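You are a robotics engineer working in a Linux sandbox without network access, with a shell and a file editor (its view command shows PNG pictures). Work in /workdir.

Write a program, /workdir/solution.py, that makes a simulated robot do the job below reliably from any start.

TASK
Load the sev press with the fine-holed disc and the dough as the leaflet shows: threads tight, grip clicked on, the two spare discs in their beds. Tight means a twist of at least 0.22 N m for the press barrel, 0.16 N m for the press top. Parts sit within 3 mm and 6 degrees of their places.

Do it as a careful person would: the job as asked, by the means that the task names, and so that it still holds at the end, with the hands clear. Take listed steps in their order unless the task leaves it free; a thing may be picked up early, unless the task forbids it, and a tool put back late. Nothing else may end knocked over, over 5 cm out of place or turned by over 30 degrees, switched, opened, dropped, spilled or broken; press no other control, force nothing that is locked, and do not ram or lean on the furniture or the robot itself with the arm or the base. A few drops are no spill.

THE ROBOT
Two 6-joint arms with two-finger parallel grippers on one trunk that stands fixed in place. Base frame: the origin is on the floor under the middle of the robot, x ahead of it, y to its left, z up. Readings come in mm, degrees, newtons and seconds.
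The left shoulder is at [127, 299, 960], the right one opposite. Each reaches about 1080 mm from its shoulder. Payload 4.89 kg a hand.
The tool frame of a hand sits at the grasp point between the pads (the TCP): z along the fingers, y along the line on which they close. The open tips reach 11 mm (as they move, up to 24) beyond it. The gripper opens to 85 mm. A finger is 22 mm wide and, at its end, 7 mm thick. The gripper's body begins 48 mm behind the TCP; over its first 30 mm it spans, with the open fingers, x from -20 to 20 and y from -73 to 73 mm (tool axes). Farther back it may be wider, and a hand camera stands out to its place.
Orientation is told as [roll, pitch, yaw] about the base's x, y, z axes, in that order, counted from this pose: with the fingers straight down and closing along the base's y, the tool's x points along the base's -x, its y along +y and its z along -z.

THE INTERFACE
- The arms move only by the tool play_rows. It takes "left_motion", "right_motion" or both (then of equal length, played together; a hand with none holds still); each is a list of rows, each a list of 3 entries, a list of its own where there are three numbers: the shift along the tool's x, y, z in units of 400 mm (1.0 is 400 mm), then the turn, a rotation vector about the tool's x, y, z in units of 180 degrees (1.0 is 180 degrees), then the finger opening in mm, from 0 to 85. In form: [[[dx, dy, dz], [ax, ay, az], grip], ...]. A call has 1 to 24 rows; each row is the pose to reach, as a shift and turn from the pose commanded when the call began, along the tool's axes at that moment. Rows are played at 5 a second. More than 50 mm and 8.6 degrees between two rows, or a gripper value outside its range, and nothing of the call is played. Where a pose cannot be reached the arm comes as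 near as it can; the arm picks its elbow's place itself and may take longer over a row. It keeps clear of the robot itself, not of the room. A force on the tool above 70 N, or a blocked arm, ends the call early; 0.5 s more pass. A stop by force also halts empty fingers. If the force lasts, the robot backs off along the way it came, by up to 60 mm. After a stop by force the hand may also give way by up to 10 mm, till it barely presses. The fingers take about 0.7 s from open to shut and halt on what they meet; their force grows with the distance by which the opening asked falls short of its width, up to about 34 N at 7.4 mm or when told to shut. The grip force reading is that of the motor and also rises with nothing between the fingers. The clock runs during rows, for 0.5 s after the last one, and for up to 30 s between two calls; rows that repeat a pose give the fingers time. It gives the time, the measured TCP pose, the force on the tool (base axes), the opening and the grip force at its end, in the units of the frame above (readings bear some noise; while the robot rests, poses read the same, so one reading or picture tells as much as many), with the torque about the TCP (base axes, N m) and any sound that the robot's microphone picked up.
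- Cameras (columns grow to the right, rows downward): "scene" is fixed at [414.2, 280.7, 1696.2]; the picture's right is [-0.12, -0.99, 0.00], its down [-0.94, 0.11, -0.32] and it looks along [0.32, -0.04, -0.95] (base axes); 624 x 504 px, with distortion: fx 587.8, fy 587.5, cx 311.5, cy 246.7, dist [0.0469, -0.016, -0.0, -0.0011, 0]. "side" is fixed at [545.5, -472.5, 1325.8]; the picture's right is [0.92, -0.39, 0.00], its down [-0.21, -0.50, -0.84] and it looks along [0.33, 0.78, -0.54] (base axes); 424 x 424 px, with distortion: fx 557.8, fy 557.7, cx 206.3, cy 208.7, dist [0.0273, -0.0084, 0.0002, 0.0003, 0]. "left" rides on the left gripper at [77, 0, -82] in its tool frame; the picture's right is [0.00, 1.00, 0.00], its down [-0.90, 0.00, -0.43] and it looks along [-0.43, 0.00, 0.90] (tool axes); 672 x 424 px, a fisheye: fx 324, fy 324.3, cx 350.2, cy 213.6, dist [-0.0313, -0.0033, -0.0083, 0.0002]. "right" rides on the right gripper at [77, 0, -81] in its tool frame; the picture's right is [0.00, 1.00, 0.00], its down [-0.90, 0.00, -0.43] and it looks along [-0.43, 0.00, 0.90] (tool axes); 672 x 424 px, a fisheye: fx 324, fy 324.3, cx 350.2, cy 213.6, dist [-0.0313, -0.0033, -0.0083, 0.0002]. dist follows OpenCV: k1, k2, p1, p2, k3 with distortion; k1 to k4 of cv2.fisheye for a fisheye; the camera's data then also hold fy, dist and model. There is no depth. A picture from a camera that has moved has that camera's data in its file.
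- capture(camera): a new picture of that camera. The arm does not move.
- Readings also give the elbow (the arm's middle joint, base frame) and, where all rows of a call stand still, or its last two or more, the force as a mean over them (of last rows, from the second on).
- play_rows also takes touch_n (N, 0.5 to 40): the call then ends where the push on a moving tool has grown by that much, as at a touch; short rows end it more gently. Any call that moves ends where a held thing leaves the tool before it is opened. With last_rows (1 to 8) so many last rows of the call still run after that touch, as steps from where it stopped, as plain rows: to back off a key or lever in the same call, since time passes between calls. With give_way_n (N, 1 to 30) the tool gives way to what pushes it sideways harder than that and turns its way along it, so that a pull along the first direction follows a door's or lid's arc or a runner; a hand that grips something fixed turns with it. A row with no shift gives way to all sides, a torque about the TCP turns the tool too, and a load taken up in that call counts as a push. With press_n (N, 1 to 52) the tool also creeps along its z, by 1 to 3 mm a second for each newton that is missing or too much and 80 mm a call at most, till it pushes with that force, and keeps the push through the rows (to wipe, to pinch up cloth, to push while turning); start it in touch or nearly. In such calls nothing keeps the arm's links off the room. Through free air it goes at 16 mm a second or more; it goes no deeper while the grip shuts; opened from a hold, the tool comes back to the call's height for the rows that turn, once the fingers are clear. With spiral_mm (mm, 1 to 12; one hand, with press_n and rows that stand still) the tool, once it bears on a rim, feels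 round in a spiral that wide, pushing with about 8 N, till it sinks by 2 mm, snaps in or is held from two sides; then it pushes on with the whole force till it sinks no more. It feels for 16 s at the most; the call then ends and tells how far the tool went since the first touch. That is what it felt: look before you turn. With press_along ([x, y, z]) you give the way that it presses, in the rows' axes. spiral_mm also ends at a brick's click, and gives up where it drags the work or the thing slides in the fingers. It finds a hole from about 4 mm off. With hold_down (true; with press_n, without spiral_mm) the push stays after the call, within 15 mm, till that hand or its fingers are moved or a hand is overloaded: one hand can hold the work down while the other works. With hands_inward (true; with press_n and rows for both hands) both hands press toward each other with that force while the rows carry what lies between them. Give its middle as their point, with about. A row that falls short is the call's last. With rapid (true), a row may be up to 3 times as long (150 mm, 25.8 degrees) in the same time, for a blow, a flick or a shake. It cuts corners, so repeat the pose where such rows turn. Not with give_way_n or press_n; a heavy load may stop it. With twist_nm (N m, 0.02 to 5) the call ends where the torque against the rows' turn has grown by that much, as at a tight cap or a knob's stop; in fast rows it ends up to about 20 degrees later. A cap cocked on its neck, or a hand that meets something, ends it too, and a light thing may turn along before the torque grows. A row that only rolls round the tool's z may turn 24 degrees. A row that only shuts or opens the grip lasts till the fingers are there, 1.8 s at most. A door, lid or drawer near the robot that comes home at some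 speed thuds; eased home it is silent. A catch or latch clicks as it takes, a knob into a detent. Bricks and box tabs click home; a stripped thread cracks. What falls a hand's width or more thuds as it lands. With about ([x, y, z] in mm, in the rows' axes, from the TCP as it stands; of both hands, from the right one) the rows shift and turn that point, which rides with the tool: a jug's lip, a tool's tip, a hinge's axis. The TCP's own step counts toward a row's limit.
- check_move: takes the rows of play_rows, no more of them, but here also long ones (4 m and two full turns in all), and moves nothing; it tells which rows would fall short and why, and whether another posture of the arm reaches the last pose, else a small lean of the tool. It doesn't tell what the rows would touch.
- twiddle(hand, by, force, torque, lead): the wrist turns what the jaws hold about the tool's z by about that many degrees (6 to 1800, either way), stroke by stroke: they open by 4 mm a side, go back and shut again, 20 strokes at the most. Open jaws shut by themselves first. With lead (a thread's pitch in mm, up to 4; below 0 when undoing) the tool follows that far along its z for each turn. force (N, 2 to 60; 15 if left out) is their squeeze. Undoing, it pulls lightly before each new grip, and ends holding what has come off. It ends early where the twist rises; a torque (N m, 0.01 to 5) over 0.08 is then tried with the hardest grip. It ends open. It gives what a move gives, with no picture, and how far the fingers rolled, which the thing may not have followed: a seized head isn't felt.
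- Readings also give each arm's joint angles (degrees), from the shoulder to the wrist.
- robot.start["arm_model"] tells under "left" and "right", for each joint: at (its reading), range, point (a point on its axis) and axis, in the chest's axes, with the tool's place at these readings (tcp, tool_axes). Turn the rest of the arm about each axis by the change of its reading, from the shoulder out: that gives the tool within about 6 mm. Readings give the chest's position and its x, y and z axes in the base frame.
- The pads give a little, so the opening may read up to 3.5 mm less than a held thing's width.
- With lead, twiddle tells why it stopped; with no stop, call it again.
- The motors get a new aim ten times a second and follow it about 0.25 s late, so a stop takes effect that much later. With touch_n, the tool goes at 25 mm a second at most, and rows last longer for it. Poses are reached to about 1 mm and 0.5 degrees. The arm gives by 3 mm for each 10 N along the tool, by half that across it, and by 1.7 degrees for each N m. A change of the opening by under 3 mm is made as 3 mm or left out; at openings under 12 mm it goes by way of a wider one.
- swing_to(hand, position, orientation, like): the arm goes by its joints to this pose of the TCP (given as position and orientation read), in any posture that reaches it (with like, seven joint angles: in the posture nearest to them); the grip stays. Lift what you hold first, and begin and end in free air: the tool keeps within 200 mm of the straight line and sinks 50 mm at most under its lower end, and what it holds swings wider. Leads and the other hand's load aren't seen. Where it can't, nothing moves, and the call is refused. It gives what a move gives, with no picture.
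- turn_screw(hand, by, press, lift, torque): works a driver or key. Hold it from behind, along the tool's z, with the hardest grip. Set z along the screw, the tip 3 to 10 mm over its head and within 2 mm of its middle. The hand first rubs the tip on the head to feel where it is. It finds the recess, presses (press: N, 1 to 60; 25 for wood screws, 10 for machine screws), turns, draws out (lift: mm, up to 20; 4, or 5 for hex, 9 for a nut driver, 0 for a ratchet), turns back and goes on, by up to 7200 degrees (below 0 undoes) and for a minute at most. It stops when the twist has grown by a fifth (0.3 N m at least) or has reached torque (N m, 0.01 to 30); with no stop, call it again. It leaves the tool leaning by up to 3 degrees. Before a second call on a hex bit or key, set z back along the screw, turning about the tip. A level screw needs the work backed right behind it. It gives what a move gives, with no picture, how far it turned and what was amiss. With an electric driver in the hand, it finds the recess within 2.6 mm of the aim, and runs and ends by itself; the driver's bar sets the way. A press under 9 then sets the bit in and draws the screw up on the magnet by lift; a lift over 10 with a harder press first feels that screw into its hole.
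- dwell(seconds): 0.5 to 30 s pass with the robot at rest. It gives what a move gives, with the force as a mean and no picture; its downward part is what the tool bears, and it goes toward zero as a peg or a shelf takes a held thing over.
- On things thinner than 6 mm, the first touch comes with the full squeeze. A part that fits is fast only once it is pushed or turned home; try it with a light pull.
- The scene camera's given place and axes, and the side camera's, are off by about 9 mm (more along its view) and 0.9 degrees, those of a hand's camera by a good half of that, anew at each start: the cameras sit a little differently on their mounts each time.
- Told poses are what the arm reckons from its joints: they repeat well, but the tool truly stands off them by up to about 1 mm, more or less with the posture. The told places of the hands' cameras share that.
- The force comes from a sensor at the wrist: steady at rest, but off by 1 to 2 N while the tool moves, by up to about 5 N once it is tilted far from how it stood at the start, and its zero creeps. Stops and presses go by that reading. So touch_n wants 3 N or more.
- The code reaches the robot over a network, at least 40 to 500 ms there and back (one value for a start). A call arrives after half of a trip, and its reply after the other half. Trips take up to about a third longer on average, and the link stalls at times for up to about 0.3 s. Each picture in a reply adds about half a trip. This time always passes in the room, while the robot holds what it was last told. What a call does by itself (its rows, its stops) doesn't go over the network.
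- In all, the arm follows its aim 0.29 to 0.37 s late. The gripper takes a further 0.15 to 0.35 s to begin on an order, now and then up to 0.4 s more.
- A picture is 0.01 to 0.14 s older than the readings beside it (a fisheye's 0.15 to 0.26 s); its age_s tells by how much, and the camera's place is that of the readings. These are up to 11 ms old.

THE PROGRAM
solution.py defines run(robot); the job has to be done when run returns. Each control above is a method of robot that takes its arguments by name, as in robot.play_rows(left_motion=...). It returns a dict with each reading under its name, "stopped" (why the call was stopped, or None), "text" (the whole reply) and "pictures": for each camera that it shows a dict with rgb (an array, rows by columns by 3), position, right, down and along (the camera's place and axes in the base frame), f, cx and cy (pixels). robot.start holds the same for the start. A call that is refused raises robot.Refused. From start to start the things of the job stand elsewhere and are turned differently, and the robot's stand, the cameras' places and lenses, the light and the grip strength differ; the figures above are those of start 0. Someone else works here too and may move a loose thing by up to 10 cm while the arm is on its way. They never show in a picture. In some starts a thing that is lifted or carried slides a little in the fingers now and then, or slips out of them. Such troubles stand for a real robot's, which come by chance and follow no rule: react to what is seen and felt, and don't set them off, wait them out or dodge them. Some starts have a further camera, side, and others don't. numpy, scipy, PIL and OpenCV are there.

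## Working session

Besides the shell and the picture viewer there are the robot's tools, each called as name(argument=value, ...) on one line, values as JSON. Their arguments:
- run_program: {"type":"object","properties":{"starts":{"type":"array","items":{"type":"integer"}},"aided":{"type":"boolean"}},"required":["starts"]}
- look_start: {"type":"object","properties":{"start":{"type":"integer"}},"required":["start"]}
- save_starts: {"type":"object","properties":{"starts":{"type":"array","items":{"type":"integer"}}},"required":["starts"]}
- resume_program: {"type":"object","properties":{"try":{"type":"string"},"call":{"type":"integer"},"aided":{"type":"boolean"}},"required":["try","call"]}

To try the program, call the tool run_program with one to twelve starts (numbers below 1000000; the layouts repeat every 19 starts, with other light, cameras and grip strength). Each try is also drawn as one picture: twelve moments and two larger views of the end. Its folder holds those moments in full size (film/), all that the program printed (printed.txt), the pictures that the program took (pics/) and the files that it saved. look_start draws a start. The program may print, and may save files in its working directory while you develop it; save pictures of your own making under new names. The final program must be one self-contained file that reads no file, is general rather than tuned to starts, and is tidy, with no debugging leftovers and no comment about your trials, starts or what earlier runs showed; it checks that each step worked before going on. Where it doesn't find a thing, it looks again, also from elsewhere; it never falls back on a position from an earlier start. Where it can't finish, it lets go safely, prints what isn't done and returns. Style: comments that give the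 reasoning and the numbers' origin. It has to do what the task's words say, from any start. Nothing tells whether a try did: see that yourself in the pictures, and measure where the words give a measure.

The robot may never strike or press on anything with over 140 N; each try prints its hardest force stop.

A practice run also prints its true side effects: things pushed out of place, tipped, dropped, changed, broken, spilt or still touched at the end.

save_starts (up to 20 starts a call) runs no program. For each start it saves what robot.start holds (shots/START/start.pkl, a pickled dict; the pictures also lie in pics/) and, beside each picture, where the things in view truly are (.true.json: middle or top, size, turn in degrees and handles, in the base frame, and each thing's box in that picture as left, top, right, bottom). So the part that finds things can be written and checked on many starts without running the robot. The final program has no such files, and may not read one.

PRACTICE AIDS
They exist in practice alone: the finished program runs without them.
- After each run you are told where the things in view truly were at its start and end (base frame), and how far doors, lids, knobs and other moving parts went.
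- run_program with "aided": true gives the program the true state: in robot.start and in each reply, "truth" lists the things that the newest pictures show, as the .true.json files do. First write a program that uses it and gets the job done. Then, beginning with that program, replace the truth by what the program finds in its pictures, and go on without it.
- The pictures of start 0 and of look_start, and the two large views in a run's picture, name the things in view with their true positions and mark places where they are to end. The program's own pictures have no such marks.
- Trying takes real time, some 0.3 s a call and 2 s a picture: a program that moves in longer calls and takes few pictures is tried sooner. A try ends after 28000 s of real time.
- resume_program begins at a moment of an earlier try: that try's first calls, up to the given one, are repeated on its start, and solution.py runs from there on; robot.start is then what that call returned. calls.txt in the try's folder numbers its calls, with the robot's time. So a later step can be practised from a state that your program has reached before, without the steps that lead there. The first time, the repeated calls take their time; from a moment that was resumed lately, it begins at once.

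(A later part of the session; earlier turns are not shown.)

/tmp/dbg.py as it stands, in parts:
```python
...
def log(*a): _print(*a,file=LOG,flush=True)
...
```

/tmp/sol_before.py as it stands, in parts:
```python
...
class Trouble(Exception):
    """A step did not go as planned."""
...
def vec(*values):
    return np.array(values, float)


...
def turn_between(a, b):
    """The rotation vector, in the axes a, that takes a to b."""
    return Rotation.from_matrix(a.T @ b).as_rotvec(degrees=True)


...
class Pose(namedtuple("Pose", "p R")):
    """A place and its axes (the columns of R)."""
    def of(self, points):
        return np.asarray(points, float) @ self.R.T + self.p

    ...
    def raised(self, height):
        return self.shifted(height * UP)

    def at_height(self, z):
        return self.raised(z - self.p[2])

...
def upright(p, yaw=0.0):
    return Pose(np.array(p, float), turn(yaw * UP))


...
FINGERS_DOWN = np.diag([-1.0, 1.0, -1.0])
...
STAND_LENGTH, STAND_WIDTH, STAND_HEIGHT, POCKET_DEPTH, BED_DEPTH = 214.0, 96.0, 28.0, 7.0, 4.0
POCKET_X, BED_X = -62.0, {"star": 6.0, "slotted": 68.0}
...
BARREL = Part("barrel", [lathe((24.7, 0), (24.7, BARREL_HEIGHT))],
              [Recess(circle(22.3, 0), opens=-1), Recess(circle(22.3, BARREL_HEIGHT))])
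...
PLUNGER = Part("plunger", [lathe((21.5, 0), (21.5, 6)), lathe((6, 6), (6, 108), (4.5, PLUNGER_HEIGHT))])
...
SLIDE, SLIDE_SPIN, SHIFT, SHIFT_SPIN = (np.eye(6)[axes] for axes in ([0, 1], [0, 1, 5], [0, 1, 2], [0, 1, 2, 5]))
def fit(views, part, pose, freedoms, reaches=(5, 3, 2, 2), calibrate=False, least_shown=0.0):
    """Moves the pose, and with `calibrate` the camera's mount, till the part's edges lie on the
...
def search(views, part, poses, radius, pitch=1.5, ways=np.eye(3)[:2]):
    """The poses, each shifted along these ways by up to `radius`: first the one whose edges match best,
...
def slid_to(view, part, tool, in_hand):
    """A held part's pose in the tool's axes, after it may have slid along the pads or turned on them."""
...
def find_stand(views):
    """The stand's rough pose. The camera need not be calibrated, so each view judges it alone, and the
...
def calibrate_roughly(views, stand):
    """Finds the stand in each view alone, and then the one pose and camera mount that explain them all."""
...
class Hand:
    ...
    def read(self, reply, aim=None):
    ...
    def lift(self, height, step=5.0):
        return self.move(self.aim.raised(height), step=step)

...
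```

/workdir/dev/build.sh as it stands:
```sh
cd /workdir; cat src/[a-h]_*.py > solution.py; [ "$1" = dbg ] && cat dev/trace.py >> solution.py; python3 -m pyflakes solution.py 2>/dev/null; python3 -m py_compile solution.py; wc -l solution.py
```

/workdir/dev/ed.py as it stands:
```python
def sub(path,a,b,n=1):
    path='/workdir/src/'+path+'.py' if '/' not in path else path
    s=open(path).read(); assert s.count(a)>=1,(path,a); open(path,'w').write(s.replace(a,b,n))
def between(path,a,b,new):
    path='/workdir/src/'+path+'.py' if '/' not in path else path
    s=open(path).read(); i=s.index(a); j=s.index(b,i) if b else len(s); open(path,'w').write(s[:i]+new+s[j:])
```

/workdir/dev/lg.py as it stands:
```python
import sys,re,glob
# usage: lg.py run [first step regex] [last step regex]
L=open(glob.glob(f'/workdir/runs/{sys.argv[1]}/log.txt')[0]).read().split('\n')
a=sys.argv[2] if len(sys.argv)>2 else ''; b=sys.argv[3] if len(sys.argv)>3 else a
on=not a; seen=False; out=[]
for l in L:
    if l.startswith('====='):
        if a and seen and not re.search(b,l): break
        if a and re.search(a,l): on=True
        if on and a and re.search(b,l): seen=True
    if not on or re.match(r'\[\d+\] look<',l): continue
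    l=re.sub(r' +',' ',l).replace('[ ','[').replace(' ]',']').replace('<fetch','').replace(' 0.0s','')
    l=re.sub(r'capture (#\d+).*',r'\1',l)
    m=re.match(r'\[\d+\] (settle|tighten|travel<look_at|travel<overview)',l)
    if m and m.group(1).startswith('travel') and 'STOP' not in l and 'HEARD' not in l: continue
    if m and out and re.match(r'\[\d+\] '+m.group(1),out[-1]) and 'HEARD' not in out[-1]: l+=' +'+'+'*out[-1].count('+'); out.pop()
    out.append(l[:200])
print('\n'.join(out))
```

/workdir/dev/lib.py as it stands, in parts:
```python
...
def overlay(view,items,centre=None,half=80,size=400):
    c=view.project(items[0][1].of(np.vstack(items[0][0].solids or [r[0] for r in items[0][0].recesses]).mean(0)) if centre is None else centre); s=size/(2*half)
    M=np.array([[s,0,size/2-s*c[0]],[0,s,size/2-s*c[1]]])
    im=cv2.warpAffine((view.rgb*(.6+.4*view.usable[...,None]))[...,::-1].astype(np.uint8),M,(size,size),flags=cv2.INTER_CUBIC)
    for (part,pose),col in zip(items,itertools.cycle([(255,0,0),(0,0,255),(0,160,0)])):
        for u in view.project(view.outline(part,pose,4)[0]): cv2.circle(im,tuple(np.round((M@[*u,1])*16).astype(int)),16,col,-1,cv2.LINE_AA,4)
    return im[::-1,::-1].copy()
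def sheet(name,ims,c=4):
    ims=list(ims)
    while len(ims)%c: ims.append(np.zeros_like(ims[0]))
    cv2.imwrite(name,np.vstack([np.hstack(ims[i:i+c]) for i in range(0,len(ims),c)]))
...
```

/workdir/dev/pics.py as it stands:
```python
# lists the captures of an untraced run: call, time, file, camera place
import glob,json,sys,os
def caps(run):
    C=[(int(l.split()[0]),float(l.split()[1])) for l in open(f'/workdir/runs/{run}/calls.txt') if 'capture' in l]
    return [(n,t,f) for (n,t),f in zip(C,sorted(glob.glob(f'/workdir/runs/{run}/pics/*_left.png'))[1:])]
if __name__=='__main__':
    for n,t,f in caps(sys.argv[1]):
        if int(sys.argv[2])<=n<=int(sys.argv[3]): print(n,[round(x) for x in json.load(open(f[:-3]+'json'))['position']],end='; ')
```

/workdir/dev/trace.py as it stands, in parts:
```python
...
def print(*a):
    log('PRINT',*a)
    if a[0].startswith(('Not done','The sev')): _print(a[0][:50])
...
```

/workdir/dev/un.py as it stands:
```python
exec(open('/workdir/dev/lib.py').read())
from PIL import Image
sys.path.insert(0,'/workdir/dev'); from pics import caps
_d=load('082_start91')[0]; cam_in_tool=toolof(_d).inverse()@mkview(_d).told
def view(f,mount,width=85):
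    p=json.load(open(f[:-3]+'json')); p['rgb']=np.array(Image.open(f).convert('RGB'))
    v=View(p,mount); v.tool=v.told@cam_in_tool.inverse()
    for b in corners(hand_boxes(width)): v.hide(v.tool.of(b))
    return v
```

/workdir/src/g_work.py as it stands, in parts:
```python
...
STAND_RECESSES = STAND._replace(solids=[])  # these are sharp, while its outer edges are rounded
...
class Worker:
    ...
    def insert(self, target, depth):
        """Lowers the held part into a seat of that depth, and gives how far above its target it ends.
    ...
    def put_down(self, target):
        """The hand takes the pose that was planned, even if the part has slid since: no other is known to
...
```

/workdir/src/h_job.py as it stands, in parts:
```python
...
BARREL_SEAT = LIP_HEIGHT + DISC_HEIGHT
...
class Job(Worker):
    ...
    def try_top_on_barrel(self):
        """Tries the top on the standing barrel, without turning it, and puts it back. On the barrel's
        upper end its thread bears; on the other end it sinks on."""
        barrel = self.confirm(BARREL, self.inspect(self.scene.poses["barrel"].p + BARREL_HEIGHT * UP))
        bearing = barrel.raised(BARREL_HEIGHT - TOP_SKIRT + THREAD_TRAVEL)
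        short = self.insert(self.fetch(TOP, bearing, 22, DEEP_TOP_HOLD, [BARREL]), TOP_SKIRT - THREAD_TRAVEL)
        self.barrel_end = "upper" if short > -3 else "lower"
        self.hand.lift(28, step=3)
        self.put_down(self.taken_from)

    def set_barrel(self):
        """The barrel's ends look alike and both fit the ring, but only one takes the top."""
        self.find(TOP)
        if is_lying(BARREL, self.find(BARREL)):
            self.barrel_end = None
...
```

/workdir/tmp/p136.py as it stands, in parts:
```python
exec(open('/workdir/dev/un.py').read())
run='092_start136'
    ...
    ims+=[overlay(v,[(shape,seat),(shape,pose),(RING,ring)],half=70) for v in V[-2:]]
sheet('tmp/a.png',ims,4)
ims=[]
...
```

View /workdir/runs/097_start154/film.png

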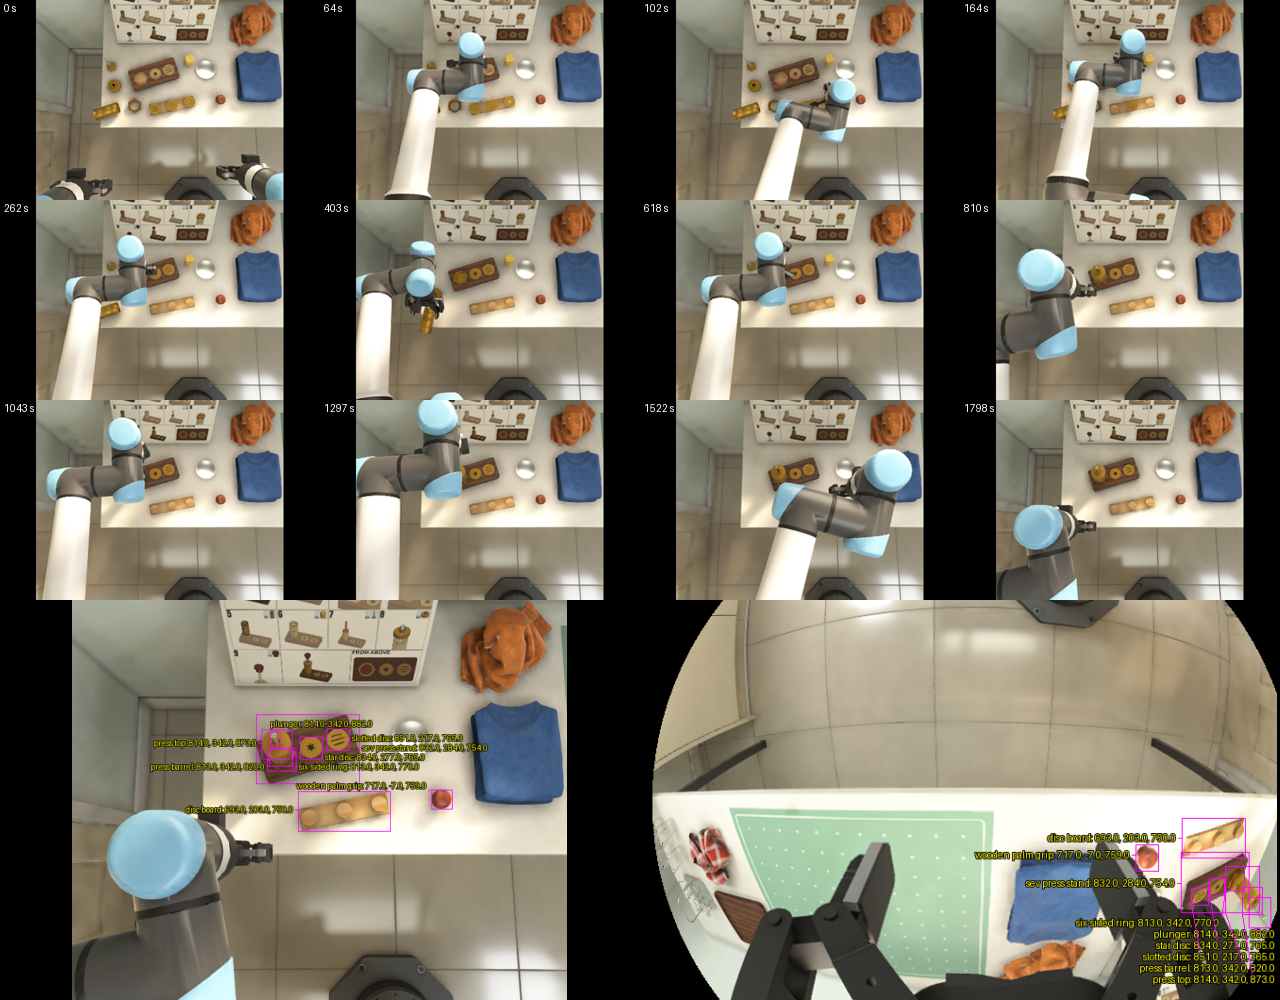

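```bash
cd /workdir
python3 dev/pics.py 097_start154 135 420
```

```text
143 [739, 343, 922]; 151 [710, 368, 864]; 160 [735, 447, 942]; 165 [660, 534, 973]; 168 [658, 402, 973]; 171 [777, 276, 1005]; 174 [777, 409, 1005]; 177 [625, 400, 1122]; 180 [625, 101, 1122]; 183 [781, 130, 1108]; 186 [798, 401, 1116]; 189 [554, 482, 1011]; 192 [617, 557, 1011]; 195 [617, 406, 1011]; 198 [655, 477, 944]; 206 [573, 364, 843]; 212 [593, 400, 972]; 215 [593, 534, 972]; 218 [696, 515, 890]; 226 [556, 470, 968]; 232 [696, 515, 868]; 238 [556, 470, 969]; 246 [739, 333, 976]; 252 [777, 278, 1005]; 255 [778, 410, 1005]; 296 [776, 277, 999]; 299 [776, 410, 999]; 302 [827, 168, 924]; 317 [739, 333, 1028]; 324 [815, 344, 999]; 327 [797, 478, 974]; 335 [739, 334, 1071]; 356 [776, 277, 1064]; 359 [776, 410, 1064]; 362 [668, 457, 890]; 370 [739, 334, 1063]; 378 [739, 332, 984]; 384 [777, 277, 1020]; 387 [777, 409, 1020]; 390 [625, 401, 1122]; 393 [624, 102, 1123]; 396 [782, 131, 1108]; 399 [798, 401, 1115]; 402 [739, 344, 1100]; 405 [803, 419, 1100]; 408 [803, 268, 1100]; 411 [769, 498, 1134]; 414 [757, 296, 1128]; 417 [738, 35, 1128]; 420 [735, 368, 1122]; 
```

```bash
cd /workdir && sed -n 218,240p runs/097_start154/calls.txt | awk '{printf "%s:%s ",$1,$2}'; sed -n 370,384p runs/097_start154/calls.txt | awk '{printf "%s:%s ",$1,$2}'; cat > solution.py <<'E'
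def run(robot):
    s=robot.start
    print({k:s[k] for k in ('left_position','left_orientation','left_ft_force','left_grip_width','stopped') if k in s})
    r=robot.capture(camera='left')
    for t in r['truth']:
        if t['name'] in('press top','press barrel'): print(t)
    r=robot.capture(camera='scene')
E
```

```text
(no output)
```

resume_program(try="097_start154", call=228, aided=true)

```text
start 154: the program ran to its end; ended at 463 s after 2 calls; force stops 0; side effects: sev cap is still touched; picture: runs/098_start154/film.png
truly, at the start (base frame, mm): sev press stand middle [831.0, 284.0, 754.0], turned -73.0 degrees; six-sided ring middle [693.0, 368.0, 749.0], turned 1.0 degrees; fine-holed disc middle [693.0, 203.0, 761.0], turned -79.0 degrees; potato dough roll middle [891.0, 128.0, 770.0], turned -94.0 degrees; plunger middle [872.0, 476.0, 795.0], turned 61.0 degrees; star disc middle [708.0, 127.0, 761.0], turned -79.0 degrees; slotted disc middle [678.0, 280.0, 761.0], turned -79.0 degrees; press barrel middle [668.0, 486.0, 765.0], turned 109.0 degrees; press top middle [783.0, 461.0, 753.0], turned -30.0 degrees; wooden palm grip middle [717.0, -7.0, 759.0], turned -122.0 degrees; disc board middle [693.0, 203.0, 750.0], turned -79.0 degrees
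truly, at the end (base frame, mm): sev press stand middle [831.0, 284.0, 754.0], turned -73.0 degrees; six-sided ring middle [813.0, 341.0, 770.0], turned 49.0 degrees; fine-holed disc middle [814.0, 342.0, 766.0], turned -75.0 degrees; potato dough roll middle [891.0, 128.0, 770.0], turned -94.0 degrees; plunger middle [872.0, 476.0, 795.0], turned 61.0 degrees; star disc middle [834.0, 277.0, 765.0], turned -14.0 degrees; slotted disc middle [851.0, 217.0, 765.0], turned -73.0 degrees; press barrel middle [632.0, 468.0, 792.0], turned -109.0 degrees; press top middle [632.0, 468.0, 846.0], turned 22.0 degrees; wooden palm grip middle [717.0, -7.0, 759.0], turned -122.0 degrees; disc board middle [693.0, 203.0, 750.0], turned -79.0 degrees
{'left_position': [631.8, 469.2, 862.1], 'left_orientation': [-0.1, 0.3, 0.2], 'left_ft_force': [-0.6, -0.1, -0.9], 'left_grip_width': 57.6, 'stopped': "stopped in row 13 (left hand): the force on the tool changed by as much as was asked; the commanded pose now lies on the row's line, as far along as the tool got"}
{'name': 'press barrel', 'centre': [632.0, 468.0, 792.0], 'size': [50.0, 50.0, 105.0], 'yaw': -109.0, 'tilt': 180, 'foot_top_z': [740.0, 845.0]}
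{'name': 'press top', 'centre': [632.0, 468.0, 846.0], 'size': [58.0, 57.0, 26.0], 'yaw': 22.0, 'tilt': 0, 'foot_top_z': [833.0, 859.0]}
```

```bash
cd /workdir && sh dev/build.sh; python3 dev/lg.py 094_start136 "barrel into" | grep -B6 -A3 "> insert" | cut -c1-140 | head -14
```

```text
1907 solution.py
[203] lift<take [835.8 463.9 774.1] [-0.1 -0.1 -40.] F [0.4 -0.1 -2.1] T -0.02 w 58.0 25.8 
[204] travel<carry [710.8 468.4 883.7] [-0.2 -0.3 -0.3] F [0.1 0.1 -0.8] T 0.0 w 58.0 26.3 
[206] #40
 TRUE press top [711.0, 468.0, 874.0] -53.0 0 [861.0, 888.0]
[207] settle<insert [711.4 468.6 869.9] [-0.2 -0.3 0.2] F [0.4 -0.1 -0.6] T 0.01 w 58.0 25.7 
[208] lower_to<insert [711.6 468.3 861.4] [-0.1 -0.3 0.2] F [0.3 0.1 0.7] T 0.01 w 58.0 26.8 touch
 > insert <[711.4 467.9 839.7] y-0.0 t0.0> 5.00 -> -0.90
[209] lift<try_top_on_barrel [711.3 468. 889.8] [-0.2 -0.3 0.2] F [-0.4 -0.4 -2.] T -0.02 w 58.0 26.3 
[210] travel<carry [835.1 463.3 784.3] [-0.1 0.1 -40.] F [-0.2 0.1 -0.9] T 0.01 w 58.0 26.2 
[212] #41
--
[224] travel<carry [865.8 216.8 894.1] [-0.2 0.1 2.5] F [0.3 0.7 -3.1] T 0.0 w 49.9 26.7 
[226] #43
 TRUE press barrel [867.0, 217.0, 851.0] -178.0 0 [798.0, 903.0]
```

```bash
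cd /workdir
python3 - <<'E'
import re,glob
out=[]
for f in sorted(glob.glob('runs/0[6-9]*/log.txt')):
    L=open(f).read().split('\n')
    def z(l): return float(re.search(r'\] \S+ \[ *\S+ +\S+ +([\d.]+) *\]',l).group(1))
    for i,l in enumerate(L):
        if 'lift<try_top_on_barrel' in l:
            g=[x for x in L[:i] if 'open_to<grip' in x][-1]; s=[x for x in L[:i] if '> insert' in x][-1]
            r=[x for x in L[i:] if 'open_to<release' in x][:1]
            if r: out.append((round(z(r[0])-z(g),1),float(s.split('->')[1].split()[0]),f.split('/')[1]))
out.sort(); print(len(out)); print([o[0] for o in out]); print(sorted(o[1] for o in out)); print([o for o in out if abs(o[0])>1.2])
E
python3 dev/pics.py 097_start157 290 440 | cut -c1-700
```

```text
36
[-0.3, -0.3, -0.2, -0.2, -0.2, -0.2, -0.1, -0.1, -0.1, -0.1, -0.1, -0.1, -0.1, -0.1, -0.1, 0.0, 0.0, 0.0, 0.0, 0.0, 0.0, 0.0, 0.0, 0.1, 0.1, 0.1, 0.1, 0.1, 0.1, 0.2, 0.2, 0.3, 0.9, 4.3, 5.5, 88.8]
[-5.5, -5.4, -5.3, -5.3, -5.3, -5.2, -5.2, -5.2, -5.2, -5.1, -5.1, -5.0, -5.0, -5.0, -5.0, -5.0, -4.9, -4.8, -4.8, -4.7, -4.7, -1.1, -1.0, -1.0, -0.9, -0.9, -0.9, -0.9, -0.8, -0.8, -0.7, -0.7, -0.7, -0.7, -0.6, -0.6]
[(4.3, -5.2, '067_start39'), (5.5, -0.7, '068_start42'), (88.8, -5.0, '068_start44')]
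292 [796, 293, 1053]; 321 [794, 294, 1054]; 351 [798, 293, 1054]; 354 [846, 431, 940]; 366 [847, 431, 973]; 374 [796, 293, 1069]; 395 [834, 360, 1062]; 398 [835, 226, 1063]; 401 [746, 429, 889]; 409 [796, 294, 1063]; 418 [834, 360, 1019]; 421 [835, 226, 1019]; 
```

```bash
cd /workdir && python3 - <<'E'
import sys; sys.path.insert(0,'dev')
from ed import *
sub('h_job','''        self.barrel_end = "upper" if short > -3 else "lower"
        self.hand.lift(28, step=3)
        self.put_down(self.taken_from)
''','''        self.hand.lift(28, step=3)
        self.put_down(self.taken_from)
        # A slide in the jaws could pass for the thread's height. It shows in where the hand has ended.
        if abs(self.hand.pose.of(self.as_taken.p)[2] - self.taken_from.p[2]) > 2:
            raise Trouble("the top has slid in the jaws")
        self.barrel_end = "upper" if short > -3 else "lower"
''')
E
python3 dev/pics.py 097_start157 200 300; echo; sed -n 252,294p runs/097_start157/calls.txt | awk '{printf "%s:%s ",$1,$2}'; cat > tmp/p157.py <<'E'
exec(open('/workdir/dev/un.py').read())
run='097_start157'
C=caps(run); mount=np.zeros(9)
vs=[view(f,mount) for n,t,f in C[:10]]
stand,m=calibrate_roughly(vs[:7],find_stand(vs[:4]))
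stand,m=fit(vs,STAND_RECESSES,stand.at_height(740.05),SLIDE_SPIN,(8,6,4,3,2,2),True); print(stand.p.tolist(),stand.yaw,m,mount.tolist())
ring=stand@upright((POCKET_X,0,STAND_HEIGHT-POCKET_DEPTH)); print(ring.p)
F={n:f for n,t,f in C}; N=sorted(F); i=N.index(292)
ih=Pose(vec(0,0,96.4),FINGERS_DOWN); ims=[]
for a in (N[i-2],N[i-1],292,321,351,374):
    v=view(F[a],mount,11.5); t=v.tool
    r=slid_to(v,PLUNGER,t,ih); print(a,t.p,round(t.yaw),round(t.tilt,1),r.p-ih.p,turn_between(ih.R,r.R))
    ims.append(overlay(v,[(PLUNGER,t@ih),(BARREL,ring.raised(BARREL_SEAT))],half=100,size=400))
sheet('tmp/a.png',ims[1:],5)
E
echo; python3 tmp/p157.py
```

```text
225 [834, 228, 998]; 228 [834, 360, 998]; 231 [878, 170, 909]; 246 [781, 294, 1016]; 253 [873, 293, 998]; 256 [846, 431, 974]; 264 [796, 293, 1070]; 269 [796, 294, 1053]; 292 [796, 293, 1053]; 
252:541.5 253:541.7 254:546.4 255:547.5 256:547.7 257:549.6 258:552.7 259:553.9 260:555.9 261:557.4 262:562.2 263:563.4 264:563.7 265:565.5 266:567.7 267:568.9 268:569.9 269:570.2 270:571.5 271:573.7 272:575.0 273:576.1 274:578.3 275:579.4 276:580.5 277:582.0 278:583.6 279:585.1 280:587.3 281:588.6 282:589.7 283:591.8 284:592.9 285:594.0 286:596.8 287:598.0 288:599.1 289:601.0 290:602.4 291:603.5 292:603.7 293:605.1 294:606.6 
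[862.1031073559274, 232.4775966051464, 740.05] -100.22017063167188 0.943593875906527 [0.5254968545729999, -2.0717109108606033, -10.235013446491587, 0.28966893361952173, -0.605371906808379, -0.1242235461425216, 0.0, 0.0, 0.0]
[873.1  293.49 761.05]
264 [873.65 291.89 988.35] 0 179.9 [1.13 1.05 1.49] [0. 0. 0.]
269 [873.74 292.05 971.84] 0 179.9 [0.57 1.13 1.79] [0. 0. 0.]
292 [873.85 291.69 971.77] -1 179.8 [-0.14  1.17  2.55] [0. 0. 0.]
321 [871.97 293.29 972.26] 0 179.9 [0. 0. 0.] [0. 0. 0.]
351 [875.78 291.06 972.59] 0 180.0 [-0.88  1.36  3.37] [0. 0. 0.]
374 [873.54 292.05 988.13] 0 179.9 [0. 0. 0.] [0. 0. 0.]
```

View /workdir/tmp/a.png

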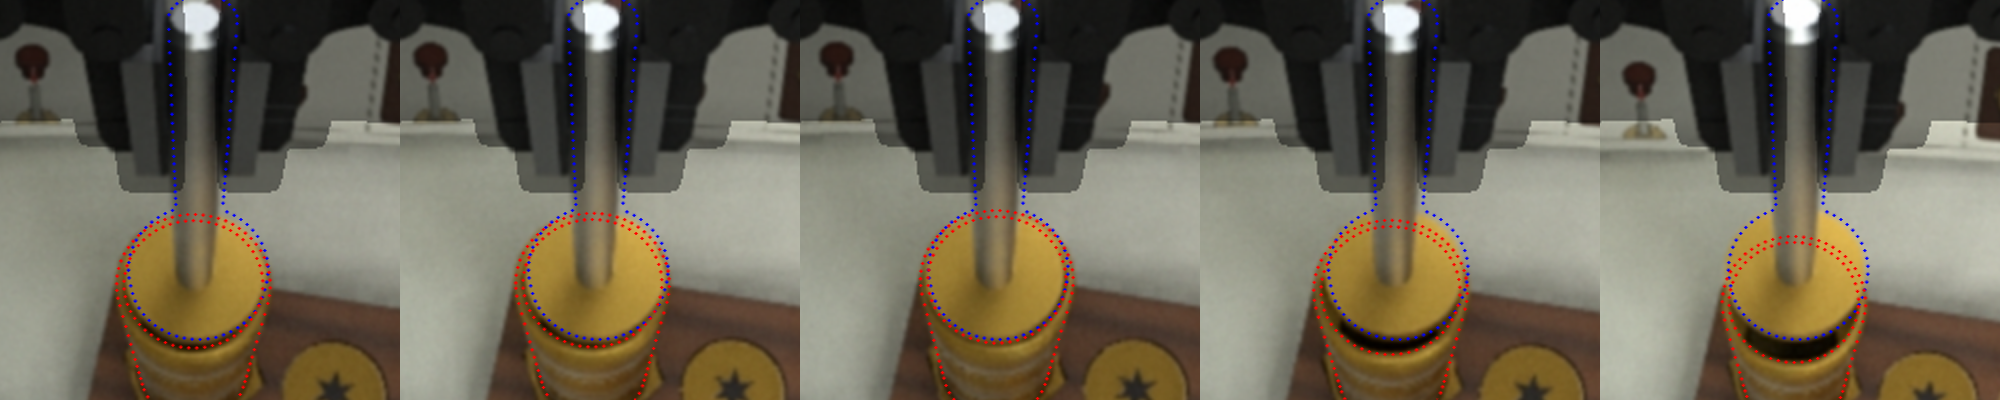

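```bash
cd /workdir && sh dev/build.sh && awk 'length>120' solution.py; cp -r src old/src13
rm -rf runs/092_*/pics
```

```text
1910 solution.py
```

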